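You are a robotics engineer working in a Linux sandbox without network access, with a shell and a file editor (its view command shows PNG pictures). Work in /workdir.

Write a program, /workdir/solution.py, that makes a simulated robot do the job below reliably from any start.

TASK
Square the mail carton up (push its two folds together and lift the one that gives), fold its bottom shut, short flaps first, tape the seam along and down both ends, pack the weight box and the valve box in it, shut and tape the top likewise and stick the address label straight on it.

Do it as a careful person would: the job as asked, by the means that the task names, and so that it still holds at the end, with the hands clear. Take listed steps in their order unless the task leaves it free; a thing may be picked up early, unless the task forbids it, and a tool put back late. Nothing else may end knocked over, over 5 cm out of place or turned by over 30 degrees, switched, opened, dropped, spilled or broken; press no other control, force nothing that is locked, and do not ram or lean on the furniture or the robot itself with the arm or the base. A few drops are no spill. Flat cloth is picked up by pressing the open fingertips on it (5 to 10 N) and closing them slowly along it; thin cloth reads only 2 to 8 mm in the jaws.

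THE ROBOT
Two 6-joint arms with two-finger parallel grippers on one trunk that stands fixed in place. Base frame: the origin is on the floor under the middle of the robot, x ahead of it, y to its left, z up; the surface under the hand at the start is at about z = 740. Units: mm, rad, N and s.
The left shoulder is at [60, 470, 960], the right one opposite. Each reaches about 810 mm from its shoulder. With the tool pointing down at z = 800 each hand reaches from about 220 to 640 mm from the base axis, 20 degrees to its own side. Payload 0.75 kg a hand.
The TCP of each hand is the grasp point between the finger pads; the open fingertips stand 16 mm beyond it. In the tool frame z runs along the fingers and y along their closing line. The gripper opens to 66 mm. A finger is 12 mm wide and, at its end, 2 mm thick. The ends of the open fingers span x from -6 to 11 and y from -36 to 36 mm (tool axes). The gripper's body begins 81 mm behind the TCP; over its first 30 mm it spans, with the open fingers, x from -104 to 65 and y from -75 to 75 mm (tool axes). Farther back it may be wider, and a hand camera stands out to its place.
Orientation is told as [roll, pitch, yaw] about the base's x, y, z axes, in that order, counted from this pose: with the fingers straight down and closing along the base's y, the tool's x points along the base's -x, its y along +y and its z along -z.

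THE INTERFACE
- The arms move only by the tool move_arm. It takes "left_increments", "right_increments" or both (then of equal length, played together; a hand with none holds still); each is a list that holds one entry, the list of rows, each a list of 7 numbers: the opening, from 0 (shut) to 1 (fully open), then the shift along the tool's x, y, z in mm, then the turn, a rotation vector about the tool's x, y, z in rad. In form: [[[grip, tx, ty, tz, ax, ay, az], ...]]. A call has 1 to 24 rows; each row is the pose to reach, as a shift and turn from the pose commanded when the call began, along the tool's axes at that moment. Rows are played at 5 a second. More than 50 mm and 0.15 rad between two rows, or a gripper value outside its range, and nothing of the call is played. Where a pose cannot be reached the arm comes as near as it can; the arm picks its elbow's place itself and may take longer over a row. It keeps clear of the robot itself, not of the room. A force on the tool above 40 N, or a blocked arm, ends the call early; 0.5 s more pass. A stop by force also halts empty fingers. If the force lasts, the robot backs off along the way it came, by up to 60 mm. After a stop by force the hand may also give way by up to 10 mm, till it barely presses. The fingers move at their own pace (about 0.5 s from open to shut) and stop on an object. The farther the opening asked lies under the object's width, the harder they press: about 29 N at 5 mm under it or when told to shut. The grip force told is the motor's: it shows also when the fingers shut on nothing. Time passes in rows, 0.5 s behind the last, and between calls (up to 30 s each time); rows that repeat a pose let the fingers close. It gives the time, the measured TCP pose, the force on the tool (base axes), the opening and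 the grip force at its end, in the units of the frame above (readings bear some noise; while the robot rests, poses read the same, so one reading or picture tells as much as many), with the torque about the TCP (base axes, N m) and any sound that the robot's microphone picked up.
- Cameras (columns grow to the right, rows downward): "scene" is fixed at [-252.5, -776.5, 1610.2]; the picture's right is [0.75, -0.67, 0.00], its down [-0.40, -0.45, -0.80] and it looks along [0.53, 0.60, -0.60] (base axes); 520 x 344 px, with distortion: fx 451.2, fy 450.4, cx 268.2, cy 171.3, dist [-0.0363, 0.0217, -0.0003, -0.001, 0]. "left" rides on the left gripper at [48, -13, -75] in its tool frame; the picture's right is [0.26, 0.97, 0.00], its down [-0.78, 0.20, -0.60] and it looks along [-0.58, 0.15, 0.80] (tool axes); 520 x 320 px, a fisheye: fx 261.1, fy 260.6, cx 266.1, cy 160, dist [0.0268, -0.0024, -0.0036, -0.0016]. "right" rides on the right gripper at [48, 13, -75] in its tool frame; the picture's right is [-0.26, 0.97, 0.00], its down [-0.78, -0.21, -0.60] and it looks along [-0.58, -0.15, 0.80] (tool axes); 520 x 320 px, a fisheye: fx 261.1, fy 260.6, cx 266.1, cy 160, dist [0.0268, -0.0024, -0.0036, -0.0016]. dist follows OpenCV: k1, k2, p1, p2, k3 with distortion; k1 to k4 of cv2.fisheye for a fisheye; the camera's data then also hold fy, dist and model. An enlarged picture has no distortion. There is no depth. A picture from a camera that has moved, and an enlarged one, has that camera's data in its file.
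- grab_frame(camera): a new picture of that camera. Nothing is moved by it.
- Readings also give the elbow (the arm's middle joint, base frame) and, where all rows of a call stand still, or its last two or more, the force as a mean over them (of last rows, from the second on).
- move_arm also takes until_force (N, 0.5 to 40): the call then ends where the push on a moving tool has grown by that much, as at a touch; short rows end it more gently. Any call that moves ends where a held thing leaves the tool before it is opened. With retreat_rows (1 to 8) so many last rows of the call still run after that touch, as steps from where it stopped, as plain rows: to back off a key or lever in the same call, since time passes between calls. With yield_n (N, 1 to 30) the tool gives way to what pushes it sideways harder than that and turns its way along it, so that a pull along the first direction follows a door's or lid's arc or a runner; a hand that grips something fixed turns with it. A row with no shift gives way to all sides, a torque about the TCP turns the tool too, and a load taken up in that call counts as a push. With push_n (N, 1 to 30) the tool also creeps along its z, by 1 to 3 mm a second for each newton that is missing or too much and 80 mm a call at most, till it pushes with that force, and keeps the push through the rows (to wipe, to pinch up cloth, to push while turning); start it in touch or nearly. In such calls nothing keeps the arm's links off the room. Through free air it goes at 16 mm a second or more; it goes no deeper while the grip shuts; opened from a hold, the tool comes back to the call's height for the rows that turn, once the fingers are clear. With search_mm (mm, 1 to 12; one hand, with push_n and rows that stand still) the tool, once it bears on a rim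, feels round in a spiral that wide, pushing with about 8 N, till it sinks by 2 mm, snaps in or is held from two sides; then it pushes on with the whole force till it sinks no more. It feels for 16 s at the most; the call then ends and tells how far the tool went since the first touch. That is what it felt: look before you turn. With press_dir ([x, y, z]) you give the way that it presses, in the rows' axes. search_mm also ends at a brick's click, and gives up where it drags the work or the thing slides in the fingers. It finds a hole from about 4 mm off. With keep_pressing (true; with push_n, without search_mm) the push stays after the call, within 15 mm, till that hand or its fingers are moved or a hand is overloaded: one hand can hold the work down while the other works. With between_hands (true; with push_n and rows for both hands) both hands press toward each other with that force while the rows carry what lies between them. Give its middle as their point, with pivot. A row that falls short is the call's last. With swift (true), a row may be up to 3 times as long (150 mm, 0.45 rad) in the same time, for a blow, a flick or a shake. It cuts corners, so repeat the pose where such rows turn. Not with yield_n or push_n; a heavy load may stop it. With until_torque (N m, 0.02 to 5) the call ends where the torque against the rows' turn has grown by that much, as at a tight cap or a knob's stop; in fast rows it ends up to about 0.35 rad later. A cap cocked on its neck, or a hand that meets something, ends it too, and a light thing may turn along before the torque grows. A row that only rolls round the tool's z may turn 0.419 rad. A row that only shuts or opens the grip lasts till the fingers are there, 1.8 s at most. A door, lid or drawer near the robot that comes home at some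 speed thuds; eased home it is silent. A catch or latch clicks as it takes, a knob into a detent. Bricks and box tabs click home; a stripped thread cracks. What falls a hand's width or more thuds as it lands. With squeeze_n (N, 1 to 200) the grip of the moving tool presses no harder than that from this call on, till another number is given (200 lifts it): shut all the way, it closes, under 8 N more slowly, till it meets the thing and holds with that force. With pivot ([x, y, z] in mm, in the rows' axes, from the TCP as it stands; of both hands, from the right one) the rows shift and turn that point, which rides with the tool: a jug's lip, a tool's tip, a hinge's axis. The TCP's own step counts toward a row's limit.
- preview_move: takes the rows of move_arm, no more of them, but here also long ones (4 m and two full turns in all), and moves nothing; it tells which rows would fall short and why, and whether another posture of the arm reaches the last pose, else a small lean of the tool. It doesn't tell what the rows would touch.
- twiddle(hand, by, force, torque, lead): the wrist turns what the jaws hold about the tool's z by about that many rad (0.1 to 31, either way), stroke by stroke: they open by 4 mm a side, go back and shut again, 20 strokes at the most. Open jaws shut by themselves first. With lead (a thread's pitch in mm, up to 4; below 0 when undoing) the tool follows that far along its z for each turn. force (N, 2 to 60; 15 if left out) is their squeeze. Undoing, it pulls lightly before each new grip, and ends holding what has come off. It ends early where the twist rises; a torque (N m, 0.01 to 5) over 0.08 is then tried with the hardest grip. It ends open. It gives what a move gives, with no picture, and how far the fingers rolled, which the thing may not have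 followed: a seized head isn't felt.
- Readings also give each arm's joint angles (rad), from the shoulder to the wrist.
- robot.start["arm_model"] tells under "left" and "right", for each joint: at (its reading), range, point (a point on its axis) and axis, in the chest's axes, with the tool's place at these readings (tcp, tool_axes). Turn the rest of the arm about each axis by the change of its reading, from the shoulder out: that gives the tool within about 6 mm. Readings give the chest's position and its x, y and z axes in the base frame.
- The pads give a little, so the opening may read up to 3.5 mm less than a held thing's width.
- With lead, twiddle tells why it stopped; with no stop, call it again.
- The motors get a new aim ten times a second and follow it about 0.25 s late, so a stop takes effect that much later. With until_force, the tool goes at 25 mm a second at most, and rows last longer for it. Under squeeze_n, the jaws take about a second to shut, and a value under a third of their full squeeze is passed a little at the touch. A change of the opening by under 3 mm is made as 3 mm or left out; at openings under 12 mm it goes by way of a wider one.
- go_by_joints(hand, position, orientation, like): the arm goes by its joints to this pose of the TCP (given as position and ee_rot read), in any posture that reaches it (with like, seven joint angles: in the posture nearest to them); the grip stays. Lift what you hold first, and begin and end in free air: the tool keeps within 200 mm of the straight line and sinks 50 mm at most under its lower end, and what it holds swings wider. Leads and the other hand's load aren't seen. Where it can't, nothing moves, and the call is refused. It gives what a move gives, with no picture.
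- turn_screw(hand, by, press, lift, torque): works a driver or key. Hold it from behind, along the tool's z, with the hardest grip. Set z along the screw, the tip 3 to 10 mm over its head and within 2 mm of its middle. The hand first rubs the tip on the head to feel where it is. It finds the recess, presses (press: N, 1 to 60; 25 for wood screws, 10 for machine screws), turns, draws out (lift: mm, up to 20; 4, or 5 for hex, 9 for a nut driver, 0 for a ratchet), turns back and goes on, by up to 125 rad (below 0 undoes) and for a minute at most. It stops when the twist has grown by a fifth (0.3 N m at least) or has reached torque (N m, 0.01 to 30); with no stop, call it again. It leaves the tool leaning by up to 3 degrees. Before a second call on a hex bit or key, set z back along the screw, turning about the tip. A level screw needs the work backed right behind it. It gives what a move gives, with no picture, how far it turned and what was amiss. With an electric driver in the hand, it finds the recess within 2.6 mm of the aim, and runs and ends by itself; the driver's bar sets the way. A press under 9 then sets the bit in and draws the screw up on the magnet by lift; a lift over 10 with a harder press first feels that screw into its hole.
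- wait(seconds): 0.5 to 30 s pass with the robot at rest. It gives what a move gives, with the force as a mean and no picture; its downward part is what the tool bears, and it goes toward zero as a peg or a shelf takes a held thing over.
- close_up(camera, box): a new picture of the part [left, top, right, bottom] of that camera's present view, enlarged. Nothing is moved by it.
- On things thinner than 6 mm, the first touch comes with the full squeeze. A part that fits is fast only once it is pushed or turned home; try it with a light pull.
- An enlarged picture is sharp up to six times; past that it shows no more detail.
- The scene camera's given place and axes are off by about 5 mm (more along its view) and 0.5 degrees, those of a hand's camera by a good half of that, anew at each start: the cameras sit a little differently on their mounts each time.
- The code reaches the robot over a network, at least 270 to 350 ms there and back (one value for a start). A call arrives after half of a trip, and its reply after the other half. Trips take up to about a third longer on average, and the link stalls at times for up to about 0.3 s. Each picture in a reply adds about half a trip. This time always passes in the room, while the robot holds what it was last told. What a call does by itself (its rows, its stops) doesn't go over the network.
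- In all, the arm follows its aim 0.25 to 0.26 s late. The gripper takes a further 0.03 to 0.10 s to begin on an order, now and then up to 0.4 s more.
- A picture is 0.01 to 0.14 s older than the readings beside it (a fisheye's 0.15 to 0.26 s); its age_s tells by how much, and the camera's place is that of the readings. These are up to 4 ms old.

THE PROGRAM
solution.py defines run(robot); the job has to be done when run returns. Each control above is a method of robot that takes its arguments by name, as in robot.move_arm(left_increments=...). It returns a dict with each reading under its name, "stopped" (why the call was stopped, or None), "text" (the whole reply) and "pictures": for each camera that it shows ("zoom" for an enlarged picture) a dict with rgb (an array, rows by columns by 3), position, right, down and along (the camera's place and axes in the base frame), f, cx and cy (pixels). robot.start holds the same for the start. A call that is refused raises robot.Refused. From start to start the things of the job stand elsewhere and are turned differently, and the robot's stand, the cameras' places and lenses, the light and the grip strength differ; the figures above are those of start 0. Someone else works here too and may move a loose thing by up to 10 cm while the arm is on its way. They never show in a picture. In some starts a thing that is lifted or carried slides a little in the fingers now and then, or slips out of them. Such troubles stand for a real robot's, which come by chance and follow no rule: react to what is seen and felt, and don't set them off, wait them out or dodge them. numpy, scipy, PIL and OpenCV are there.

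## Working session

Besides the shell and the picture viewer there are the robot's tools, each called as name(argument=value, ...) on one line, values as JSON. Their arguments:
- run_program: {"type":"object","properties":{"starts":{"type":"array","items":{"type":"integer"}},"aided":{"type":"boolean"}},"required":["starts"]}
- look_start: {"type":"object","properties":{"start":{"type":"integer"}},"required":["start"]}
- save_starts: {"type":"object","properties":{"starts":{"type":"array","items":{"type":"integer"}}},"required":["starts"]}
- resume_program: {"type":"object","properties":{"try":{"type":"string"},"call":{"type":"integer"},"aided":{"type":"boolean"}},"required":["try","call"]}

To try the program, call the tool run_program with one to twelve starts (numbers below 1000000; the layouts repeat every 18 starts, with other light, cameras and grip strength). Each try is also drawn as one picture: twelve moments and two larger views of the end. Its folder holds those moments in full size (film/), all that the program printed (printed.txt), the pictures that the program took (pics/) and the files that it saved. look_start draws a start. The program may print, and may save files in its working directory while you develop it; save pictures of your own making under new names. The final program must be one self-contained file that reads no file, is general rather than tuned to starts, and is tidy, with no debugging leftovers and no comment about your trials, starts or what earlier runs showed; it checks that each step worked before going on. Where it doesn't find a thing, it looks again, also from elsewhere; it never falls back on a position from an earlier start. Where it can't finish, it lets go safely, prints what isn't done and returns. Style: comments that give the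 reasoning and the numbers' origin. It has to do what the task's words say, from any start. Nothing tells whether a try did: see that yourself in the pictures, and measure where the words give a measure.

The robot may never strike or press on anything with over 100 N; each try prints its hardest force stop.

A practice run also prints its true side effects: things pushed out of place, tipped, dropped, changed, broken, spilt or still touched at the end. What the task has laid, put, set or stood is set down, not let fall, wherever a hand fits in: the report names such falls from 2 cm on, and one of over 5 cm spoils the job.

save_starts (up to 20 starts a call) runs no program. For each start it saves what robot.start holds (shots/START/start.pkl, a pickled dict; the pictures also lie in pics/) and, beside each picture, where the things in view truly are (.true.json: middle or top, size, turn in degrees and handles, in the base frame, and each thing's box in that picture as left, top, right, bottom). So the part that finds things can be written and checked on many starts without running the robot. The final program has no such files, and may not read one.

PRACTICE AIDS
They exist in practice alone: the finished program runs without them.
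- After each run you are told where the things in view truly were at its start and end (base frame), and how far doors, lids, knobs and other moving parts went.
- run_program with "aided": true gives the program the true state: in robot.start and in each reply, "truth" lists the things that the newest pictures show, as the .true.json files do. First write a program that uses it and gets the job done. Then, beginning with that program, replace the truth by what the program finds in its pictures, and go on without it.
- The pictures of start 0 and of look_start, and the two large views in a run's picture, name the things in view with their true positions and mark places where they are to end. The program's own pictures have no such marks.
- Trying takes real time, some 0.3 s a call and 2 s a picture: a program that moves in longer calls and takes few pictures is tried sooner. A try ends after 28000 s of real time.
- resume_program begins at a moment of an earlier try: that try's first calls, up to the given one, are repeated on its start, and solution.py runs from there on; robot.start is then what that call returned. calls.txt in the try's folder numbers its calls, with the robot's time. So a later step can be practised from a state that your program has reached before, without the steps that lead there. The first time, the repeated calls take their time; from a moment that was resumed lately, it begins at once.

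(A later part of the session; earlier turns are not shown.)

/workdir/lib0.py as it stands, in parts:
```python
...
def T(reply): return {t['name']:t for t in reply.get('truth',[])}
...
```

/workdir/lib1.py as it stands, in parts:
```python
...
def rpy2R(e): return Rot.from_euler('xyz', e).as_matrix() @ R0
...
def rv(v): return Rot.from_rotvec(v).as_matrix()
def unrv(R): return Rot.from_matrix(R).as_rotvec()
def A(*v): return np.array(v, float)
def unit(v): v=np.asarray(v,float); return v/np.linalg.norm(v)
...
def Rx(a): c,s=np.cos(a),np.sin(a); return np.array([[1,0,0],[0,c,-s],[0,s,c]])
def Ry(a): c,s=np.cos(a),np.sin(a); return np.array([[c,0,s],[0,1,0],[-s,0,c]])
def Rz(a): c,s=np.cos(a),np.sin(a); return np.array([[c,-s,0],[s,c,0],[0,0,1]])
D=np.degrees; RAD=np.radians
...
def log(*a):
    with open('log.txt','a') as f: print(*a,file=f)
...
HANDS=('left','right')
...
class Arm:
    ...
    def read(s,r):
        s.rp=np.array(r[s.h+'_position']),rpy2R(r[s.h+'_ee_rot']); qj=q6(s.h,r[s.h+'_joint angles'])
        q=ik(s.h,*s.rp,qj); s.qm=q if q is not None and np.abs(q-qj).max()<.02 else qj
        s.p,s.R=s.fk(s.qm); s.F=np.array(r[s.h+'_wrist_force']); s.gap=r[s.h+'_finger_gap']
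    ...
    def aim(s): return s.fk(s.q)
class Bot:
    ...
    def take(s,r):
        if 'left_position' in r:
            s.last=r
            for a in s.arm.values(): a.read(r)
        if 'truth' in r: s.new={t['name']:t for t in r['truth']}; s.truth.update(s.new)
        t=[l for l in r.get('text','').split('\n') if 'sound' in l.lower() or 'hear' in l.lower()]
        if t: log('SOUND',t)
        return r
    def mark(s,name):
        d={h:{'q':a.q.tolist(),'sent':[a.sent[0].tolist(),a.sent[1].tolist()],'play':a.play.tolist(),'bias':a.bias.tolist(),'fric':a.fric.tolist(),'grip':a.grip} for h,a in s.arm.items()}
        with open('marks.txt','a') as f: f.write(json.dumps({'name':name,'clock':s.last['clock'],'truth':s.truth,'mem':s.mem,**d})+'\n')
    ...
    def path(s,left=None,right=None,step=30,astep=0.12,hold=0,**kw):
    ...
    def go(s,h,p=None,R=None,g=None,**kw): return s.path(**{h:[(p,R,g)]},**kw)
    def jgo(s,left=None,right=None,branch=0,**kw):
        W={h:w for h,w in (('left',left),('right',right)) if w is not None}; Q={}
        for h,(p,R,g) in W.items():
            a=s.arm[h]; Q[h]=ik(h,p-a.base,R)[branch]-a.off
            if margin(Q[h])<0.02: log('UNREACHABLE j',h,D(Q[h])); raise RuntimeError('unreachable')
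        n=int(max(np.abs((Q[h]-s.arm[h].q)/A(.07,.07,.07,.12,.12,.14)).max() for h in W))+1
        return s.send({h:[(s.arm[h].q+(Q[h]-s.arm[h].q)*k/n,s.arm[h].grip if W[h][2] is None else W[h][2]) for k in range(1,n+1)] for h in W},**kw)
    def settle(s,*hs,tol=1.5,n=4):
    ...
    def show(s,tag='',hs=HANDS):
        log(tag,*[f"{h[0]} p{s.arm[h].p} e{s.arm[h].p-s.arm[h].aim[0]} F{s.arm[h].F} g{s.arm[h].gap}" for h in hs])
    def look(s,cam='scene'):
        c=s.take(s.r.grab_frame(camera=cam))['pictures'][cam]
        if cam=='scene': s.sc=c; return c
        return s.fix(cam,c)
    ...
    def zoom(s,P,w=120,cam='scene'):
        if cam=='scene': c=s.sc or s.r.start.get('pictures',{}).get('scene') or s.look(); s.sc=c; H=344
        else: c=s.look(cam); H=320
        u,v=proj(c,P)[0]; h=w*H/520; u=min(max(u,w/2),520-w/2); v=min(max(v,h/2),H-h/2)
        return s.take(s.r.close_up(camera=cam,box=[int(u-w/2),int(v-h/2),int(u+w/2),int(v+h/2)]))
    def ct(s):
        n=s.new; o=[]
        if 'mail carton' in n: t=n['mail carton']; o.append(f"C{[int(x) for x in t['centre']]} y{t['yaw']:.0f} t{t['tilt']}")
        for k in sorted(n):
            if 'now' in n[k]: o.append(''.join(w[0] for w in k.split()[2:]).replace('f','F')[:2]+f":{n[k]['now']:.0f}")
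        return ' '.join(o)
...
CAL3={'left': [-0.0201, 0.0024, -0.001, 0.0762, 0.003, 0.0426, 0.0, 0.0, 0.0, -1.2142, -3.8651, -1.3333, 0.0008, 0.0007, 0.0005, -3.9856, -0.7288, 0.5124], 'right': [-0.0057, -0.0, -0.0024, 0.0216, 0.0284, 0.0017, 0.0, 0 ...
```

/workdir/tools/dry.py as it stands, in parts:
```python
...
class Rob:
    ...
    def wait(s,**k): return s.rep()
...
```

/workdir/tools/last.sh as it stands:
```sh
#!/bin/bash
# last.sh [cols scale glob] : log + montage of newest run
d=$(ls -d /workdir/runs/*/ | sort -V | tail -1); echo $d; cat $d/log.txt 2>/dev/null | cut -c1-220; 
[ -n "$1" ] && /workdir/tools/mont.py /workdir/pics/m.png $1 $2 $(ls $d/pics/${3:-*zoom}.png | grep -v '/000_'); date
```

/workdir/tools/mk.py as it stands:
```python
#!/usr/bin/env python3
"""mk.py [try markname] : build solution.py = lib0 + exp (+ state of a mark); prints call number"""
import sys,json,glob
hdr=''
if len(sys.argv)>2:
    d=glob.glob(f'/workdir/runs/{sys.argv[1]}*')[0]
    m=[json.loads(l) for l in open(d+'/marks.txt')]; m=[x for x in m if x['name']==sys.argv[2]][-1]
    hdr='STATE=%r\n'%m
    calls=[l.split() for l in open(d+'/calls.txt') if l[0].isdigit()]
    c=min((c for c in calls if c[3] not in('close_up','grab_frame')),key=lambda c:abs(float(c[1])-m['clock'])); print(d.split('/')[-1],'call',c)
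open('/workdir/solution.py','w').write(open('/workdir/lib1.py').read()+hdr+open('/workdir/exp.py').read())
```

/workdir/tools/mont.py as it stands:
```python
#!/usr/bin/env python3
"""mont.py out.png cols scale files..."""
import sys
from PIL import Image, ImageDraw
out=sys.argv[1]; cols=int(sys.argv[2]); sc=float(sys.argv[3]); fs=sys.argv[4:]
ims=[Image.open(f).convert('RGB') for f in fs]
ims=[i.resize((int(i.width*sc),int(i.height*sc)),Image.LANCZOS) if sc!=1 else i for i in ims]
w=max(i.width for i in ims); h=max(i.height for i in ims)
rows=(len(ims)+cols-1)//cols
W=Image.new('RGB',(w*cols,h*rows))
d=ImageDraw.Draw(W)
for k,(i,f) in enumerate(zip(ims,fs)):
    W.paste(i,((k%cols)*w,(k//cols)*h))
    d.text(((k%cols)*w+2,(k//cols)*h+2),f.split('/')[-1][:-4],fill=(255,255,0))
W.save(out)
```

```bash
cd /workdir && tools/last.sh 2 0.9
```

```text
/workdir/runs/022_start3/
15 [  4.2 115.2   3.2] [-12.3  22.2  10.2] [   3.1 -281.3   50.6] [ -2.2 -14.5  -4.5] C[404, -110, 742] y-91 t0 bb:0 bt:0 bw:165 Fb:0 lb:0 lt:0 lw:15 rb:-0 rt:-0 rw:15
20 [  5.3 115.1   3.7] [ 6.5 -0.4  0.9] [   2.6 -277.5   64.5] [ -1.3 -10.2  -5. ] C[405, -111, 742] y-91 t0 bb:0 bt:0 bw:160 Fb:0 lb:0 lt:0 lw:20 rb:-0 rt:-0 rw:20
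25 [  6.3 107.9   4.7] [2.9 3.  1. ] [   1.1 -280.8   77.1] [-1.7 -5.2 -5.5] C[407, -118, 744] y-90 t0 bb:0 bw:157 Fb:0 Ft:0 lb:0 lt:0 lw:23 rb:-0 rt:-0 rw:23
30 [  6.5 101.2   4.8] [ 3.6  6.1 16.2] [   0.1 -284.9   90. ] [-1.1 -3.9 -6. ] C[407, -125, 747] y-90 t2 bb:0 bw:156 Fb:0 Ft:0 lb:0 lt:0 lw:24 rb:-0 rt:-0 rw:24
40 [ 8.7 83.6  6.3] [-7.4 19.2 11.1] [   0.7 -292.6  114.8] [-1.7 -4.7 -5.6] C[410, -142, 751] y-90 t4 bb:0 bt:0 bw:151 Fb:0 Ft:0 lb:0 lt:0 lw:29 rb:-0 rt:-0 rw:29
50 [ 7.4 60.5  7.6] [-6.9 14.   7.4] [   1.  -291.8  134.1] [-0.7 -4.3 -3.6] C[408, -166, 746] y-90 t1 bb:0 bt:0 bw:135 Fb:0 Ft:0 lb:0 lt:0 lw:45 rb:-0 rt:-0 rw:45
60 [ 6.7 41.2  8.6] [-5.7 12.3  7.6] [   1.8 -288.4  150.8] [-1.3 -3.2 -5.1] C[407, -186, 745] y-91 t1 bb:0 bt:0 bw:124 Fb:0 Ft:0 lb:0 lt:0 lw:56 rb:-0 rt:-0 rw:56
70 [ 8.3 19.6  9.8] [-6.2 13.7  9.3] [   1.8 -281.1  164.3] [-0.3 -2.3 -4.9] C[408, -208, 745] y-91 t1 bb:0 bt:0 bw:112 Fb:0 Ft:0 lb:0 lt:0 lw:68 rb:-0 rt:-0 rw:68
80 [ 8.4 -0.8 10.9] [-6.5 12.5  8.1] [   2.2 -273.3  172.3] [-1.3 -2.8 -4.2] C[408, -228, 745] y-91 t1 bb:0 bt:0 bw:102 Fb:0 Ft:0 lb:0 lt:0 lw:78 rb:-0 rt:-0 rw:78
90 [  8.4 -10.5  11.4] [-5.7 13.7  9.4] [   2.8 -254.1  175. ] [-7.5 -4.5  1.3] C[409, -238, 745] y-90 t2 bb:0 bt:0 bw:91 Fb:0 Ft:0 lb:0 lt:0 lw:89 rb:-0 rt:-0 rw:89
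80 [  8.4 -11.2  11.3] [-4.6 11.4  8.8] [   1.9 -281.3  172.2] [ 8.3  1.5 -0.3] C[409, -239, 745] y-90 t2 bb:0 bt:0 bw:100 Fb:0 Ft:0 lb:0 lt:0 lw:80 rb:-0 rt:-0 rw:80
70 [  8.3 -11.4  11.4] [-6.  11.4  8.4] [   0.8 -308.4  165.2] [6.4 0.7 2.3] C[409, -239, 745] y-90 t1 bb:0 bt:0 bw:110 Fb:0 Ft:0 lb:0 lt:0 lw:70 rb:-0 rt:-0 rw:70
60 [  8.2 -11.5  11.4] [-5.  10.8  7.3] [   1.1 -335.5  150.1] [-0.1 -1.6  4.1] C[409, -239, 745] y-90 t1 bb:0 bt:0 bw:120 Fb:0 lb:0 lt:0 lw:60 rb:-0 rt:-0 rw:60
50 [  8.2 -11.5  11.4] [-4.8 10.6  6.9] [   1.  -359.2  132.4] [ 1.7 -0.5  5.5] C[409, -239, 744] y-90 t1 bb:0 bt:0 bw:130 Fb:0 lb:0 lt:0 lw:50 rb:-0 rt:-0 rw:50
40 [  8.2 -11.6  11.4] [-4.4 11.   7.5] [  -1.3 -379.2  110.8] [ 0.7 -1.6  3.2] C[409, -238, 744] y-90 t1 bb:0 bt:0 bw:140 Fb:0 lb:0 lt:0 lw:40 rb:-0 rt:-0 rw:40
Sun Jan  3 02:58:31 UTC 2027
```

View /workdir/pics/m.png

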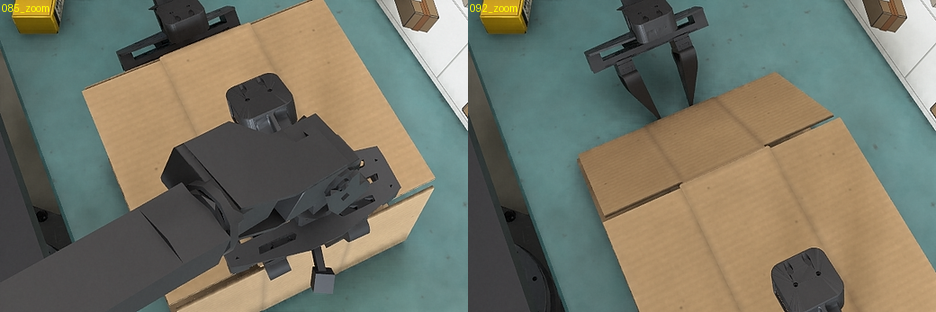

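```bash
cd /workdir && cat > exp.py <<'E'
def tipR(side,lean):
    return Rx(-side*lean)@rpy2R([0,0,-side*np.pi/2])
def run(robot):
    b=Bot(robot,CAL3); Rc=np.eye(3); C=A(397,-109,740)
    def tip(side,Y,Z,lean=.3,g=0.6):
        R=Rc@tipR(side,lean); return (C+Rc@A(0,Y,Z)-R@A(-6,0,16),R,g)
    def at(h): a=b.arm[h]; return Rc.T@(a.p+a.R@A(-6,0,16)-C)
    def st(tag): log(tag,at('right'),b.Rt.F,b.ct()[:24],[t['now'] for k,t in b.new.items() if k.endswith('left wall')])
    def arc(al,press): a=RAD(al); return tip(-1,-250-(166.5-press)*np.cos(a),6.5+(166.5-press)*np.sin(a),.05)
    b.look()
    b.path(right=[arc(90,5)],step=3); st('press')
    b.path(left=[tip(1,40,40,.85),tip(1,250,250,.3)],step=20); st('left off')
    for top in (110,130,150):
        b.path(right=[arc(a,5) for a in range(90,top+1,5)],step=10); st('top %d'%top)
        b.zoom(C+A(0,-100,80),200)
        for al in range(top-10,79,-10):
            b.path(right=[arc(al,2 if al<100 else 0)],step=10); st(al)
        if top==130: b.mark('ob130')
        for al in (70,60,50):
            b.path(right=[arc(al,2)],step=10); st(al)
            w=[t['now'] for k,t in b.new.items() if k.endswith('left wall')]
            if w and w[0]>al+6: break
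        b.path(right=[arc(a,3) for a in range(al,91,5)],step=10); st('back')
E
tools/mk.py 022 sq; tools/dry.py
```

```text
022_start3 call ['66', '95.7', 's', 'move_arm']
dry ok: 32 calls 55 s
```

resume_program(try="022_start3", call=66, aided=true)

```text
start 3: the program ran to its end; ended at 167 s after 37 calls; force stops 0; side effects: none; picture: runs/023_start3/film.png
truly, at the start (base frame, mm): mail carton middle [390.0, -115.0, 742.0], turned -90.0 degrees; weight box middle [420.0, 183.0, 758.0], turned -107.0 degrees; mail carton inside top [345.0, -115.0, 828.0], turned -90.0 degrees; valve box middle [277.0, 147.0, 760.0], turned 64.0 degrees; address label middle [515.0, 130.0, 815.0], turned -90.0 degrees; mail carton left bottom flap middle [300.0, -80.0, 749.0], turned to 0.0 degrees (shut 90.0, open 0.0); label feeder middle [541.0, 130.0, 777.0], turned -90.0 degrees; mail carton front bottom flap middle [296.0, -115.0, 742.0], turned to 0.0 degrees (shut 90.0, open 0.0); mail carton left wall middle [390.0, -80.0, 749.0], turned to 2.0 degrees (shut 90.0, open 0.0); mail carton back bottom flap middle [296.0, -285.0, 752.0], turned to 0.0 degrees (shut 90.0, open 0.0); mail carton left top flap middle [480.0, -80.0, 749.0], turned to 0.0 degrees (shut 90.0, open 0.0); mail carton back wall middle [390.0, -285.0, 752.0], turned to 178.0 degrees (shut 90.0, open 0.0); mail carton front top flap middle [484.0, -115.0, 742.0], turned to 0.0 degrees (shut 90.0, open 0.0); mail carton back top flap middle [484.0, -285.0, 752.0], turned to 0.0 degrees (shut 90.0, open 0.0)
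truly, at the end (base frame, mm): mail carton middle [412.0, -212.0, 742.0], turned -93.0 degrees; weight box middle [420.0, 183.0, 758.0], turned -107.0 degrees; mail carton inside top [367.0, -210.0, 828.0], turned -93.0 degrees; valve box middle [277.0, 147.0, 760.0], turned 64.0 degrees; address label middle [515.0, 130.0, 815.0], turned -90.0 degrees; mail carton back wall middle [405.0, -361.0, 827.0], turned to 151.4 degrees (shut 90.0, open 0.0); mail carton back bottom flap middle [311.0, -356.0, 827.0], turned to 0.0 degrees (shut 90.0, open 0.0); mail carton back top flap middle [498.0, -366.0, 827.0], turned to 0.0 degrees (shut 90.0, open 0.0); mail carton right wall middle [402.0, -408.0, 783.0], turned to 28.6 degrees (shut 90.0, open 0.0); mail carton right bottom flap middle [312.0, -403.0, 783.0], turned to -0.0 degrees (shut 90.0, open 0.0); mail carton right top flap middle [492.0, -412.0, 783.0], turned to -0.0 degrees (shut 90.0, open 0.0); red tape gun middle [364.0, -556.0, 769.0], turned 10.0 degrees; mail carton left wall middle [414.0, -166.0, 786.0], turned to 28.6 degrees (shut 90.0, open 0.0); mail carton front bottom flap middle [318.0, -207.0, 742.0], turned to 0.5 degrees (shut 90.0, open 0.0); mail carton left bottom flap middle [324.0, -161.0, 786.0], turned to 0.0 degrees (shut 90.0, open 0.0); mail carton front top flap middle [506.0, -217.0, 742.0], turned to 0.1 degrees (shut 90.0, open 0.0)
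truly, parts that move: mail carton left bottom flap turns from 90 (shut) to 0 (open) degrees: 0 at the start, 0 to 0 on the way, 0 at the end; mail carton front bottom flap turns from 90 (shut) to 0 (open) degrees: 0 at the start, 0 to 0.5 on the way, 0.5 at the end; mail carton left wall turns from 90 (shut) to 0 (open) degrees: 2 at the start, 2 to 107.6 on the way, 28.6 at the end; mail carton back bottom flap turns from 90 (shut) to 0 (open) degrees: 0 at the start, 0 to 0 on the way, 0 at the end; mail carton left top flap turns from 90 (shut) to 0 (open) degrees: 0 at the start, 0 to 0 on the way, 0 at the end; mail carton back wall turns from 90 (shut) to 0 (open) degrees: 178 at the start, 72.4 to 178 on the way, 151.4 at the end; mail carton front top flap turns from 90 (shut) to 0 (open) degrees: 0 at the start, 0 to 0.1 on the way, 0.1 at the end; mail carton back top flap turns from 90 (shut) to 0 (open) degrees: 0 at the start, 0 to 0 on the way, 0 at the end
```

```bash
cd /workdir && tools/last.sh 3 0.7
```

```text
/workdir/runs/023_start3/
press [   3.6 -253.9  175.1] [ 1.8 -1.3 21.8] C[409, -239, 745] y-90 t [89.1]
left off [   3.8 -253.8  175.2] [ 1.  -1.2 21.1] C[409, -238, 742] y-90 t [87.3]
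top 110 [   4.3 -194.2  168.8] [-4.2 -0.1 11. ] C[410, -238, 742] y-90 t [107.5]
100 [   4.1 -223.1  174.7] [8.6 3.  2.7] C[410, -238, 742] y-90 t [97.5]
90 [   2.9 -253.9  175.5] [8.1 2.2 3.2] C[410, -238, 742] y-90 t [87.1]
80 [   2.5 -281.7  171.8] [8.7 1.7 3.8] C[410, -238, 742] y-90 t [77.7]
70 [   2.1 -308.9  165.5] [ 4.   0.2 -0.1] C[410, -238, 742] y-91 t [67.8]
60 [   1.5 -334.6  148.8] [1.4 1.4 3.6] C[410, -235, 742] y-91 t [57.0]
50 [   0.6 -357.   132.4] [1.8 0.3 3.5] C[410, -235, 742] y-91 t [47.5]
back [   1.2 -253.5  169.5] [-8.2 -2.3 -2.1] C[410, -231, 742] y-91 t [41.6]
top 130 [   2.2 -149.7  132.1] [-7.2 -4.7  0.1] C[410, -231, 742] y-91 t [41.6]
120 [   3.2 -170.9  153.3] [ 8.   4.  -1.5] C[410, -231, 742] y-91 t [41.6]
110 [   2.8 -194.8  165. ] [ 7.7  3.9 -1.3] C[410, -231, 742] y-91 t [41.6]
100 [   1.8 -223.1  174.2] [ 8.2  4.4 -0.6] C[410, -231, 742] y-91 t [41.6]
90 [   0.7 -252.6  173.9] [8.3 3.4 0. ] C[410, -231, 742] y-91 t [41.6]
80 [   0.1 -280.7  170.5] [ 8.2  1.5 -0.8] C[410, -231, 742] y-91 t [41.6]
70 [   1.3 -307.9  163.8] [ 4.3  0.  -0.5] C[410, -231, 742] y-91 t [41.6]
60 [   0.1 -334.   149.4] [2.3 0.1 3.6] C[410, -231, 742] y-91 t [41.6]
50 [  -0.2 -357.7  131.5] [2.  0.4 3. ] C[410, -231, 742] y-91 t [41.6]
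back [   1.6 -254.6  169.6] [-7.1 -2.5 -1.9] C[410, -231, 742] y-91 t [41.6]
top 150 [   2.4 -112.2   90. ] [-6.6 -4.5  1.9] C[412, -212, 742] y-93 t [28.6]
140 [   3.3 -123.4  117.9] [ 5.7  5.2 -3.8] C[412, -212, 742] y-93 t [28.6]
130 [   2.8 -145.2  137.3] [ 6.2  3.3 -3.1] C[412, -212, 742] y-93 t [28.6]
120 [   3.  -169.9  154.3] [ 6.9  5.7 -1.5] C[412, -212, 742] y-93 t [28.6]
110 [   2.4 -196.3  164.8] [ 8.1  4.2 -0.4] C[412, -212, 742] y-93 t [28.6]
100 [   2.7 -224.9  172.6] [ 8.2  3.  -0.7] C[412, -212, 742] y-93 t [28.6]
90 [   2.2 -253.9  172.6] [ 8.1  2.2 -1.3] C[412, -212, 742] y-93 t [28.6]
80 [   0.5 -281.1  170.2] [8.  1.9 0.4] C[412, -212, 742] y-93 t [28.6]
70 [   1.9 -309.2  163. ] [ 5.5  1.2 -1.3] C[412, -212, 742] y-93 t [28.6]
60 [   0.1 -334.3  148.5] [1.5 1.  3.5] C[412, -212, 742] y-93 t [28.6]
50 [  -0.5 -357.4  131.7] [1.4 0.4 3. ] C[412, -212, 742] y-93 t [28.6]
back [   1.9 -253.5  170.3] [-7.3 -1.9 -1. ] C[412, -212, 742] y-93 t [28.6]
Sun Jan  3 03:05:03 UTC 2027
```

View /workdir/pics/m.png

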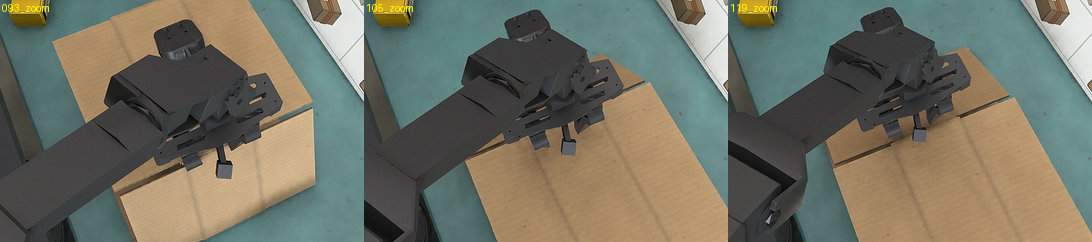

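```bash
cd /workdir && python3 - <<'E'
s=open('exp.py').read()
i=s.index("    for top in (110")
s=s[:i]+'''    b.mark('held')
    for al in (110,125,140,152):
        b.path(right=[arc(al-7,5),arc(al,5)],step=10); st(al)
    b.zoom(C+A(0,-100,80),200); b.mark('over')
    for al in range(140,69,-10):
        b.path(right=[arc(al,0)],step=10); st(al)
    b.go('right',b.Rt.aim[0]+A(0,-30,60))
    for k in range(3): b.take(robot.wait(seconds=10)); st('wait')
    b.zoom(C+A(0,-100,80),200); b.mark('free')
'''
open('exp.py','w').write(s)
E
tools/mk.py 022 sq; tools/dry.py
```

```text
022_start3 call ['66', '95.7', 's', 'move_arm']
dry ok: 22 calls 27 s
```

resume_program(try="022_start3", call=66, aided=true)

```text
start 3: the program ran to its end; ended at 157 s after 21 calls; force stops 1, the hardest at 43 N; side effects: none; picture: runs/024_start3/film.png
truly, at the start (base frame, mm): mail carton middle [390.0, -115.0, 742.0], turned -90.0 degrees; weight box middle [420.0, 183.0, 758.0], turned -107.0 degrees; mail carton inside top [345.0, -115.0, 828.0], turned -90.0 degrees; valve box middle [277.0, 147.0, 760.0], turned 64.0 degrees; address label middle [515.0, 130.0, 815.0], turned -90.0 degrees; mail carton left bottom flap middle [300.0, -80.0, 749.0], turned to 0.0 degrees (shut 90.0, open 0.0); label feeder middle [541.0, 130.0, 777.0], turned -90.0 degrees; mail carton front bottom flap middle [296.0, -115.0, 742.0], turned to 0.0 degrees (shut 90.0, open 0.0); mail carton left wall middle [390.0, -80.0, 749.0], turned to 2.0 degrees (shut 90.0, open 0.0); mail carton back bottom flap middle [296.0, -285.0, 752.0], turned to 0.0 degrees (shut 90.0, open 0.0); mail carton left top flap middle [480.0, -80.0, 749.0], turned to 0.0 degrees (shut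 90.0, open 0.0); mail carton back wall middle [390.0, -285.0, 752.0], turned to 178.0 degrees (shut 90.0, open 0.0); mail carton front top flap middle [484.0, -115.0, 742.0], turned to 0.0 degrees (shut 90.0, open 0.0); mail carton back top flap middle [484.0, -285.0, 752.0], turned to 0.0 degrees (shut 90.0, open 0.0)
truly, at the end (base frame, mm): mail carton middle [423.0, -225.0, 742.0], turned -91.0 degrees; weight box middle [420.0, 183.0, 758.0], turned -107.0 degrees; valve box middle [277.0, 147.0, 760.0], turned 64.0 degrees; address label middle [515.0, 130.0, 815.0], turned -90.0 degrees; mail carton right wall middle [421.0, -350.0, 829.0], turned to 87.4 degrees (shut 90.0, open 0.0); mail carton right bottom flap middle [332.0, -349.0, 828.0], turned to -0.0 degrees (shut 90.0, open 0.0); mail carton right top flap middle [511.0, -351.0, 828.0], turned to -0.0 degrees (shut 90.0, open 0.0); red tape gun middle [364.0, -556.0, 769.0], turned 10.0 degrees; mail carton back wall middle [423.0, -232.0, 915.0], turned to 92.6 degrees (shut 90.0, open 0.0); mail carton back bottom flap middle [329.0, -231.0, 915.0], turned to 0.0 degrees (shut 90.0, open 0.0); mail carton back top flap middle [516.0, -233.0, 915.0], turned to 0.0 degrees (shut 90.0, open 0.0); label feeder middle [541.0, 130.0, 777.0], turned -90.0 degrees; mail carton left wall middle [424.0, -106.0, 829.0], turned to 87.4 degrees (shut 90.0, open 0.0); mail carton left bottom flap middle [334.0, -106.0, 829.0], turned to 0.0 degrees (shut 90.0, open 0.0); mail carton left top flap middle [514.0, -107.0, 829.0], turned to 0.0 degrees (shut 90.0, open 0.0); mail carton front bottom flap middle [329.0, -224.0, 742.0], turned to 0.1 degrees (shut 90.0, open 0.0)
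truly, parts that move: mail carton left bottom flap turns from 90 (shut) to 0 (open) degrees: 0 at the start, 0 to 0 on the way, 0 at the end; mail carton front bottom flap turns from 90 (shut) to 0 (open) degrees: 0 at the start, 0 to 0.1 on the way, 0.1 at the end; mail carton left wall turns from 90 (shut) to 0 (open) degrees: 2 at the start, 2 to 135 on the way, 87.4 at the end; mail carton back bottom flap turns from 90 (shut) to 0 (open) degrees: 0 at the start, 0 to 0 on the way, 0 at the end; mail carton left top flap turns from 90 (shut) to 0 (open) degrees: 0 at the start, 0 to 0 on the way, 0 at the end; mail carton back wall turns from 90 (shut) to 0 (open) degrees: 178 at the start, 45 to 178 on the way, 92.6 at the end; mail carton front top flap turns from 90 (shut) to 0 (open) degrees: 0 at the start, 0 to 0 on the way, 0 at the end; mail carton back top flap turns from 90 (shut) to 0 (open) degrees: 0 at the start, 0 to 0 on the way, 0 at the end
```

```bash
cd /workdir && tools/last.sh 3 0.8
```

```text
/workdir/runs/024_start3/
press [   3.6 -253.8  175.1] [ 1.6 -1.3 21.9] C[409, -239, 745] y-90 t [89.1]
left off [   3.9 -253.7  175.2] [ 0.9 -1.3 21.4] C[409, -238, 742] y-90 t [87.3]
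110 [   3.9 -192.6  168.2] [-5.4  0.1 11.3] C[409, -238, 742] y-90 t [108.2]
125 [   4.3 -158.2  142.8] [-5.9 -3.1  3. ] C[409, -254, 742] y-91 t [127.4]
140 [   9.1 -131.1  128.5] [ -9.8 -11.4  20.4] C[414, -244, 742] y-90 t [135.0]
STOPPED 109.7 stopped in row 4 (right hand): the force on the tool passed its limit at 43 N (the readings are from after the stop); the commanded pose is now the measured one
152 [  16.8 -113.1  129.9] [3.7 5.4 3. ] C[423, -225, 742] y-90 t [135.0]
140 [   2.4 -130.5  116. ] [1.4 0.7 3. ] C[423, -225, 742] y-90 t [134.1]
130 [   3.  -151.1  137.7] [ 7.4  4.4 -2.6] C[423, -225, 742] y-91 t [122.7]
120 [   2.9 -174.7  154.1] [ 8.5  3.8 -2. ] C[423, -225, 742] y-91 t [112.3]
110 [   1.6 -200.4  164.9] [ 8.1  4.  -2. ] C[423, -225, 742] y-91 t [102.4]
100 [   0.5 -229.   173.2] [ 7.4  3.5 -1.6] C[423, -225, 742] y-91 t [92.1]
90 [   0.6 -258.7  175.4] [7.7 2.5 0. ] C[423, -225, 742] y-91 t [87.8]
80 [   0.4 -286.   173.1] [9.3 2.5 0.2] C[423, -225, 742] y-91 t [87.4]
70 [  -0.9 -313.8  165.1] [8.6 1.5 0.4] C[423, -225, 742] y-91 t [87.4]
wait [  -1.1 -345.9  226.4] [ 1.9  1.9 -3.8] C[423, -225, 742] y-91 t [87.4]
wait [  -1.  -345.9  226.4] [ 0.5 -0.1 -4.4] C[423, -225, 742] y-91 t [87.4]
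wait [  -1.  -345.9  226.5] [ 1.9  0.5 -3.8] C[423, -225, 742] y-91 t [87.4]
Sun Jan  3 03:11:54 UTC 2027
```

View /workdir/pics/m.png

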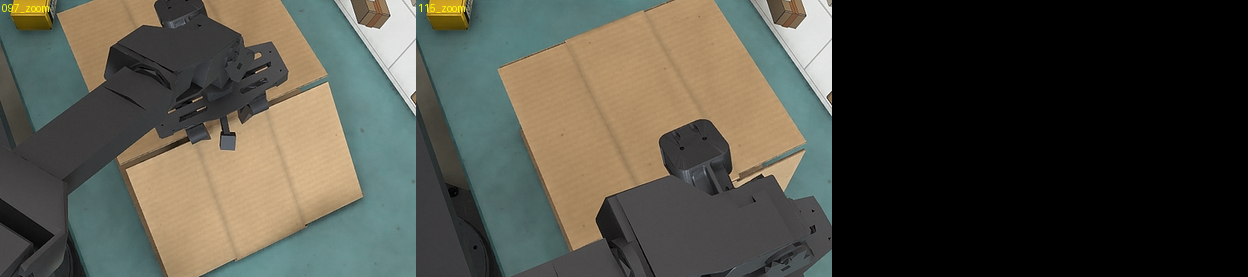

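```bash
cd /workdir
cat >> lib1.py <<'E'
def kpose(b):
    """carton frame from the truth (X to top, Y left, Z back wall)"""
    P=[];Q=[]
    for k,t in b.new.items():
        w=k.split()
        if k=='mail carton': P.append(A(0,0,-86.75)); Q.append(t['centre'])
        elif w[:2]==['mail','carton'] and w[2]!='inside':
            p={'left':A(0,121.75,0),'right':A(0,-121.75,0),'front':A(0,0,-86.75),'back':A(0,0,86.75)}[w[2]]
            if w[3]=='wall': P.append(p); Q.append(t['centre'])
            else: P.append(p+A((47 if p[1] else 51)*(1 if w[3]=='top' else -1),0,0)); Q.append(t['pivot'])
    P,Q=A(*P),A(*Q); R=Rot.align_vectors(Q-Q.mean(0),P-P.mean(0))[0].as_matrix()
    return Q.mean(0)-R@P.mean(0),R
E
cat > exp.py <<'E'
def run(robot):
    b=Bot(robot,CAL3); b.look(); K,RK=kpose(b); log(K,D(unrv(RK)))
    def st(tag):
        K,RK=kpose(b); log(tag,'K',K,D(unrv(RK)),b.L.F,b.Rt.F,b.ct()[24:])
    def hands(K,RK,d,tau=.45,u=A(-1,0,1)):
        o={}
        for h,s in (('left',1),('right',-1)):
            u=unit(u); z=A(0,-s,0)*np.cos(tau)-u*np.sin(tau); x=-(u*np.cos(tau)+A(0,-s,0)*np.sin(tau)); R=RK@np.column_stack([x,np.cross(z,x),z])
            o[h]=[(K+RK@A(0,s*(123.5+d),10)-R@A(-3,0,16),R,.8)]
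        return o
    def cat(*L): return {h:sum((l[h] for l in L),[]) for h in HANDS}
    b.go('right',b.Rt.aim[0]+A(0,-60,20))
    w=hands(K+A(0,0,120),RK,40); b.jgo(**{h:w[h][0] for h in w}); log(D(b.L.q),D(b.Rt.q))
    b.path(**hands(K,RK,15),step=20); b.settle(); st('pre')
    b.path(**hands(K,RK,-6),step=5); st('squeezed'); b.show()
    K2=A(400,-110,740+136); R2=Ry(np.pi/2); Km=(K+K2)/2; Km[2]=925
    b.path(**hands(K+A(0,0,40),RK,-6),step=15); st('lift')
    b.path(**cat(*[hands(K+(K2-K)*t+A(0,0,40+25*np.sin(np.pi*t)),RK@rv(unrv(RK.T@R2)*t),-6) for t in np.linspace(0,1,17)[1:]])); b.look(); st('turned'); log(D(b.L.q),D(b.Rt.q))
    b.path(**hands(K2,R2,-6),step=8); st('down')
    b.path(**hands(K2,R2,25),step=8); st('released')
    b.look(); b.zoom(K2,200); b.mark('up')
E
tools/mk.py 024 free; tools/dry.py; cat /tmp/dry/log.txt | grep -v "K \|p\["
```

```text
024_start3 call ['86', '156.3', 's', 'wait']
[ 422.7 -228.2  828.6] [ 0.9  0.  -0.6]
UNREACHABLE j right [-21.7  10.8 128.5  75.5  77.2 174. ]
UNREACHABLE j right [-21.7  10.8 128.5  75.5  77.2 174. ]
  File "/workdir/solution.py", line 231, in run
    w=hands(K+A(0,0,120),RK,40); b.jgo(**{h:w[h][0] for h in w}); log(D(b.L.q),D(b.Rt.q))
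                                 ~~~~~^^^^^^^^^^^^^^^^^^^^^^^^^^
  File "/workdir/solution.py", line 165, in jgo
    if margin(Q[h])<0.02: log('UNREACHABLE j',h,D(Q[h])); raise RuntimeError('unreachable')
                                                          ^^^^^^^^^^^^^^^^^^^^^^^^^^^^^^^^^
RuntimeError: unreachable

[ 422.7 -228.2  828.6] [ 0.9  0.  -0.6]
UNREACHABLE j right [-21.7  10.8 128.5  75.5  77.2 174. ]
```

```bash
cd /workdir && python3 - <<'E'
s=open('exp.py').read()
s=s.replace("tau=.45,u=A(-1,0,1)","tau=.45,u=A(0,0,1)").replace("RK@rv(unrv(RK.T@R2)*t),-6)","RK@rv(unrv(RK.T@R2)*t),-6,.45*(1-t))").replace("hands(K2,R2,-6)","hands(K2,R2,-6,0)").replace("hands(K2,R2,25)","hands(K2,R2,25,0)")
open('exp.py','w').write(s)
E
tools/mk.py 024 free; tools/dry.py; cat /tmp/dry/log.txt | grep -v "K \|p\["
```

```text
024_start3 call ['86', '156.3', 's', 'wait']
dry ok: 17 calls 22 s
[ 422.7 -228.2  828.6] [ 0.9  0.  -0.6]
[-41.3  34.9  77.5 -78.7  43.5  92.9] [ -18.1   15.8  113.4   58.6   85.5 -132.4]
[ -33.7   39.6  101.9 -123.    69.    54.5] [  4.9  31.8 121.9  92.9  86.3 -63.7]
```

resume_program(try="024_start3", call=86, aided=true)

```text
start 3: the program ran to its end; ended at 179 s after 14 calls; force stops 1, the hardest at 43 N; side effects: mo carton left is still touched; picture: runs/025_start3/film.png
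truly, at the start (base frame, mm): mail carton middle [390.0, -115.0, 742.0], turned -90.0 degrees; weight box middle [420.0, 183.0, 758.0], turned -107.0 degrees; mail carton inside top [345.0, -115.0, 828.0], turned -90.0 degrees; valve box middle [277.0, 147.0, 760.0], turned 64.0 degrees; address label middle [515.0, 130.0, 815.0], turned -90.0 degrees; mail carton left bottom flap middle [300.0, -80.0, 749.0], turned to 0.0 degrees (shut 90.0, open 0.0); label feeder middle [541.0, 130.0, 777.0], turned -90.0 degrees; mail carton front bottom flap middle [296.0, -115.0, 742.0], turned to 0.0 degrees (shut 90.0, open 0.0); mail carton left wall middle [390.0, -80.0, 749.0], turned to 2.0 degrees (shut 90.0, open 0.0); mail carton back bottom flap middle [296.0, -285.0, 752.0], turned to 0.0 degrees (shut 90.0, open 0.0); mail carton left top flap middle [480.0, -80.0, 749.0], turned to 0.0 degrees (shut 90.0, open 0.0); mail carton back wall middle [390.0, -285.0, 752.0], turned to 178.0 degrees (shut 90.0, open 0.0); mail carton front top flap middle [484.0, -115.0, 742.0], turned to 0.0 degrees (shut 90.0, open 0.0); mail carton back top flap middle [484.0, -285.0, 752.0], turned to 0.0 degrees (shut 90.0, open 0.0)
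truly, at the end (base frame, mm): mail carton middle [391.0, -122.0, 742.0], turned -90.0 degrees; weight box middle [420.0, 183.0, 758.0], turned -107.0 degrees; valve box middle [277.0, 147.0, 760.0], turned 64.0 degrees; address label middle [515.0, 130.0, 815.0], turned -90.0 degrees; mail carton left wall middle [390.0, 20.0, 826.0], turned to 103.4 degrees (shut 90.0, open 0.0); mail carton right wall middle [392.0, -224.0, 827.0], turned to 103.4 degrees (shut 90.0, open 0.0); mail carton left top flap middle [480.0, 20.0, 826.0], turned to 0.0 degrees (shut 90.0, open 0.0); mail carton right top flap middle [482.0, -223.0, 827.0], turned to -0.0 degrees (shut 90.0, open 0.0); mail carton right bottom flap middle [302.0, -224.0, 827.0], turned to -0.0 degrees (shut 90.0, open 0.0); mail carton left bottom flap middle [300.0, 19.0, 826.0], turned to 0.0 degrees (shut 90.0, open 0.0); mail carton back wall middle [391.0, -82.0, 911.0], turned to 76.6 degrees (shut 90.0, open 0.0); mail carton back top flap middle [485.0, -81.0, 911.0], turned to 0.0 degrees (shut 90.0, open 0.0); mail carton back bottom flap middle [297.0, -83.0, 911.0], turned to 0.0 degrees (shut 90.0, open 0.0); label feeder middle [541.0, 130.0, 777.0], turned -90.0 degrees; mail carton front top flap middle [485.0, -121.0, 742.0], turned to 0.0 degrees (shut 90.0, open 0.0); mail carton front bottom flap middle [297.0, -122.0, 742.0], turned to 0.1 degrees (shut 90.0, open 0.0)
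truly, parts that move: mail carton left bottom flap turns from 90 (shut) to 0 (open) degrees: 0 at the start, 0 to 0 on the way, 0 at the end; mail carton front bottom flap turns from 90 (shut) to 0 (open) degrees: 0 at the start, 0 to 0.1 on the way, 0.1 at the end; mail carton left wall turns from 90 (shut) to 0 (open) degrees: 2 at the start, 2 to 135 on the way, 103.4 at the end; mail carton back bottom flap turns from 90 (shut) to 0 (open) degrees: 0 at the start, 0 to 0 on the way, 0 at the end; mail carton left top flap turns from 90 (shut) to 0 (open) degrees: 0 at the start, 0 to 0 on the way, 0 at the end; mail carton back wall turns from 90 (shut) to 0 (open) degrees: 178 at the start, 45 to 178 on the way, 76.6 at the end; mail carton front top flap turns from 90 (shut) to 0 (open) degrees: 0 at the start, 0 to 0 on the way, 0 at the end; mail carton back top flap turns from 90 (shut) to 0 (open) degrees: 0 at the start, 0 to 0 on the way, 0 at the end
```

```bash
cd /workdir && tools/last.sh 3 0.8 '1[1-9]*'
```

```text
/workdir/runs/025_start3/
[ 422.7 -228.4  828.6] [ 0.8 -0.  -0.7]
[-41.3  35.   77.4 -78.9  43.6  93.2] [ -18.2   15.7  113.5   58.5   85.5 -132.3]
pre K [ 422.7 -228.2  828.6] [ 0.9  0.  -0.6] [-0.7 -0.4 -4.8] [-6.1  1.5  3.7] 0 bb:0 bt:0 bw:93 Fb:0 Ft:0 lb:0 lt:0 lw:87 rb:-0 rt:-0 rw:87
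squeezed K [ 422.7 -228.8  828.5] [ 1.2  0.  -0.6] [-7.6 14.9  4.3] [ 7.1 -9.7 -6.1] 0 bb:0 bt:0 bw:93 Fb:0 Ft:0 lb:0 lt:0 lw:87 rb:-0 rt:-0 rw:87
 l p[427.7 -89.8 838.8] e[ 3.4  5.6 -5.8] F[-7.6 14.9  4.3] g52.8 r p[ 423.1 -368.3  841.2] e[ 2.  -6.5  0.2] F[ 7.1 -9.7 -6.1] g52.8
lift K [ 422.  -226.6  828.6] [ 0.9  0.  -1. ] [ 1.7  2.1 -5.7] [ 5.9 -6.3 -5.5] 0 bb:0 bt:0 bw:92 Fb:0 Ft:0 lb:0 lt:0 lw:88 rb:-0 rt:-0 rw:88
turned K [ 392.8 -115.9  828.3] [-1.5 -0.  -0.6] [ 8.4  1.  -3. ] [ 6.3 -6.9  2.8] 0 bb:0 bt:0 bw:86 Fb:0 Ft:0 lb:0 lt:0 lw:94 rb:-0 rt:-0 rw:94
[ -33.7   39.6  101.9 -123.    69.    54.5] [  4.9  31.8 121.9  92.9  86.3 -63.7]
down K [ 392.7 -113.8  828.2] [-1.9 -0.  -0.6] [-9.3 18.5 15.4] [ -6.9 -13.   13.3] 0 bb:0 bt:0 bw:84 Fb:0 Ft:0 lb:0 lt:0 lw:96 rb:-0 rt:-0 rw:96
released K [ 390.8 -102.1  826.5] [-4.6 -0.   0.4] [ 6.8 -4.8 -2.8] [3.4 1.1 1.5] 0 bb:0 bt:0 bw:77 Fb:0 Ft:0 lb:0 lt:0 lw:103 rb:-0 rt:-0 rw:103
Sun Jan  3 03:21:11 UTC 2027
```

View /workdir/pics/m.png

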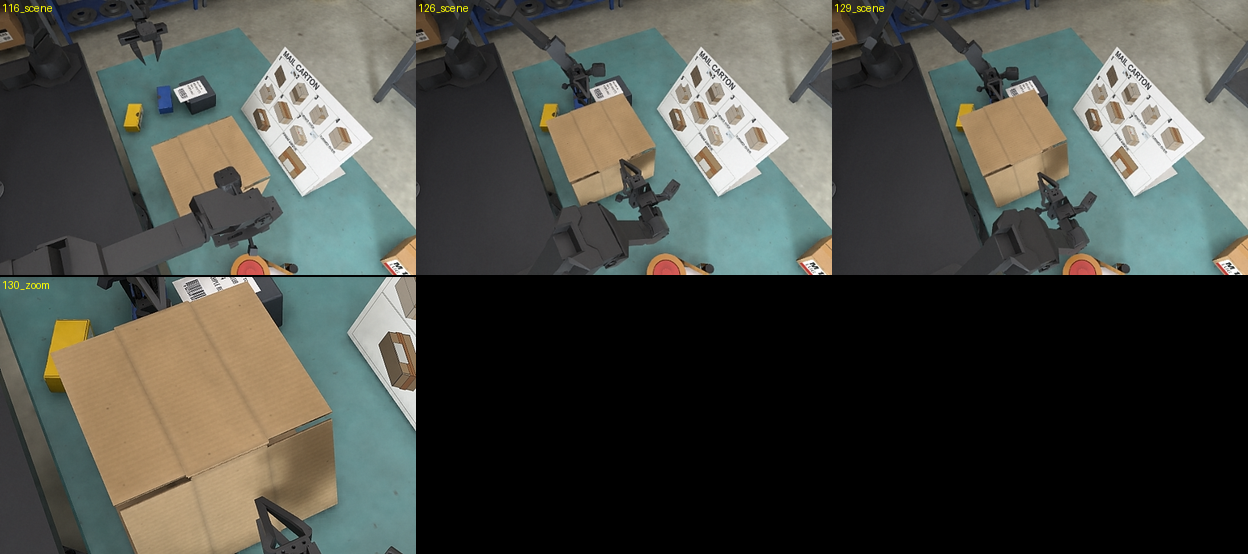

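```bash
cd /workdir && python3 - <<'E'
s=open('exp.py').read()
i=s.index("    b.path(**hands(K,RK,-6),step=5)")
s=s[:i]+'''    b.mark('pre')
    for d in (-8,-12,-16):
        K,RK=kpose(b); RK=Rz(unrv(RK)[2]); K[2]=828.5
        b.path(**hands(K,RK,d),step=5); st('squeezed %d'%d); b.show()
        for dz in (10,30):
            b.path(**hands(K+A(0,0,dz),RK,d),step=5); st('lift'); b.show()
        if kpose(b)[0][2]>850: break
        b.path(**hands(K,RK,d),step=5); b.path(**hands(K,RK,5),step=5)
    K2=A(400,-110,740+136); R2=Ry(np.pi/2)
    b.path(**cat(*[hands(K+(K2-K)*t+A(0,0,40+25*np.sin(np.pi*t)),RK@rv(unrv(RK.T@R2)*t),d,.45*(1-t)) for t in np.linspace(0,1,17)[1:]])); b.look(); st('turned'); b.show()
    b.path(**hands(K2,R2,d,0),step=8); st('down')
    b.path(**hands(K2,R2,25,0),step=8); st('released')
    b.look(); b.zoom(K2,200); b.mark('up')
'''
s=s.replace("b.L.F,b.Rt.F,b.ct()[24:])","b.ct()[-30:])")
open('exp.py','w').write(s)
E
tools/mk.py 024 free; tools/dry.py
```

```text
024_start3 call ['86', '156.3', 's', 'wait']
dry ok: 30 calls 46 s
```

resume_program(try="024_start3", call=86, aided=true)

```text
start 3: the program ran to its end; ended at 203 s after 27 calls; force stops 0; side effects: none; picture: runs/026_start3/film.png
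truly, at the start (base frame, mm): mail carton middle [390.0, -115.0, 742.0], turned -90.0 degrees; weight box middle [420.0, 183.0, 758.0], turned -107.0 degrees; mail carton inside top [345.0, -115.0, 828.0], turned -90.0 degrees; valve box middle [277.0, 147.0, 760.0], turned 64.0 degrees; address label middle [515.0, 130.0, 815.0], turned -90.0 degrees; mail carton left bottom flap middle [300.0, -80.0, 749.0], turned to 0.0 degrees (shut 90.0, open 0.0); label feeder middle [541.0, 130.0, 777.0], turned -90.0 degrees; mail carton front bottom flap middle [296.0, -115.0, 742.0], turned to 0.0 degrees (shut 90.0, open 0.0); mail carton left wall middle [390.0, -80.0, 749.0], turned to 2.0 degrees (shut 90.0, open 0.0); mail carton back bottom flap middle [296.0, -285.0, 752.0], turned to 0.0 degrees (shut 90.0, open 0.0); mail carton left top flap middle [480.0, -80.0, 749.0], turned to 0.0 degrees (shut 90.0, open 0.0); mail carton back wall middle [390.0, -285.0, 752.0], turned to 178.0 degrees (shut 90.0, open 0.0); mail carton front top flap middle [484.0, -115.0, 742.0], turned to 0.0 degrees (shut 90.0, open 0.0); mail carton back top flap middle [484.0, -285.0, 752.0], turned to 0.0 degrees (shut 90.0, open 0.0)
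truly, at the end (base frame, mm): mail carton middle [395.0, -57.0, 742.0], turned -89.0 degrees; weight box middle [420.0, 183.0, 758.0], turned -107.0 degrees; valve box middle [277.0, 147.0, 760.0], turned 64.0 degrees; address label middle [515.0, 130.0, 815.0], turned -90.0 degrees; mail carton left wall middle [394.0, 32.0, 823.0], turned to 67.5 degrees (shut 90.0, open 0.0); mail carton right wall middle [397.0, -211.0, 822.0], turned to 67.5 degrees (shut 90.0, open 0.0); mail carton left top flap middle [484.0, 34.0, 823.0], turned to 0.0 degrees (shut 90.0, open 0.0); mail carton right top flap middle [487.0, -210.0, 821.0], turned to -0.0 degrees (shut 90.0, open 0.0); mail carton left bottom flap middle [304.0, 31.0, 823.0], turned to 0.0 degrees (shut 90.0, open 0.0); mail carton right bottom flap middle [307.0, -212.0, 821.0], turned to -0.0 degrees (shut 90.0, open 0.0); mail carton back wall middle [396.0, -122.0, 903.0], turned to 112.5 degrees (shut 90.0, open 0.0); mail carton back top flap middle [490.0, -121.0, 903.0], turned to 0.1 degrees (shut 90.0, open 0.0); mail carton back bottom flap middle [302.0, -123.0, 903.0], turned to 0.0 degrees (shut 90.0, open 0.0); label feeder middle [541.0, 130.0, 777.0], turned -90.0 degrees; mail carton front top flap middle [489.0, -56.0, 742.0], turned to 0.1 degrees (shut 90.0, open 0.0); mail carton front bottom flap middle [301.0, -58.0, 742.0], turned to 0.1 degrees (shut 90.0, open 0.0)
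truly, parts that move: mail carton left bottom flap turns from 90 (shut) to 0 (open) degrees: 0 at the start, 0 to 0 on the way, 0 at the end; mail carton front bottom flap turns from 90 (shut) to 0 (open) degrees: 0 at the start, 0 to 0.1 on the way, 0.1 at the end; mail carton left wall turns from 90 (shut) to 0 (open) degrees: 2 at the start, 2 to 87.5 on the way, 67.5 at the end; mail carton back bottom flap turns from 90 (shut) to 0 (open) degrees: 0 at the start, 0 to 0 on the way, 0 at the end; mail carton left top flap turns from 90 (shut) to 0 (open) degrees: 0 at the start, 0 to 0 on the way, 0 at the end; mail carton back wall turns from 90 (shut) to 0 (open) degrees: 178 at the start, 92.5 to 178 on the way, 112.5 at the end; mail carton front top flap turns from 90 (shut) to 0 (open) degrees: 0 at the start, 0 to 0.1 on the way, 0.1 at the end; mail carton back top flap turns from 90 (shut) to 0 (open) degrees: 0 at the start, 0 to 0.1 on the way, 0.1 at the end
```

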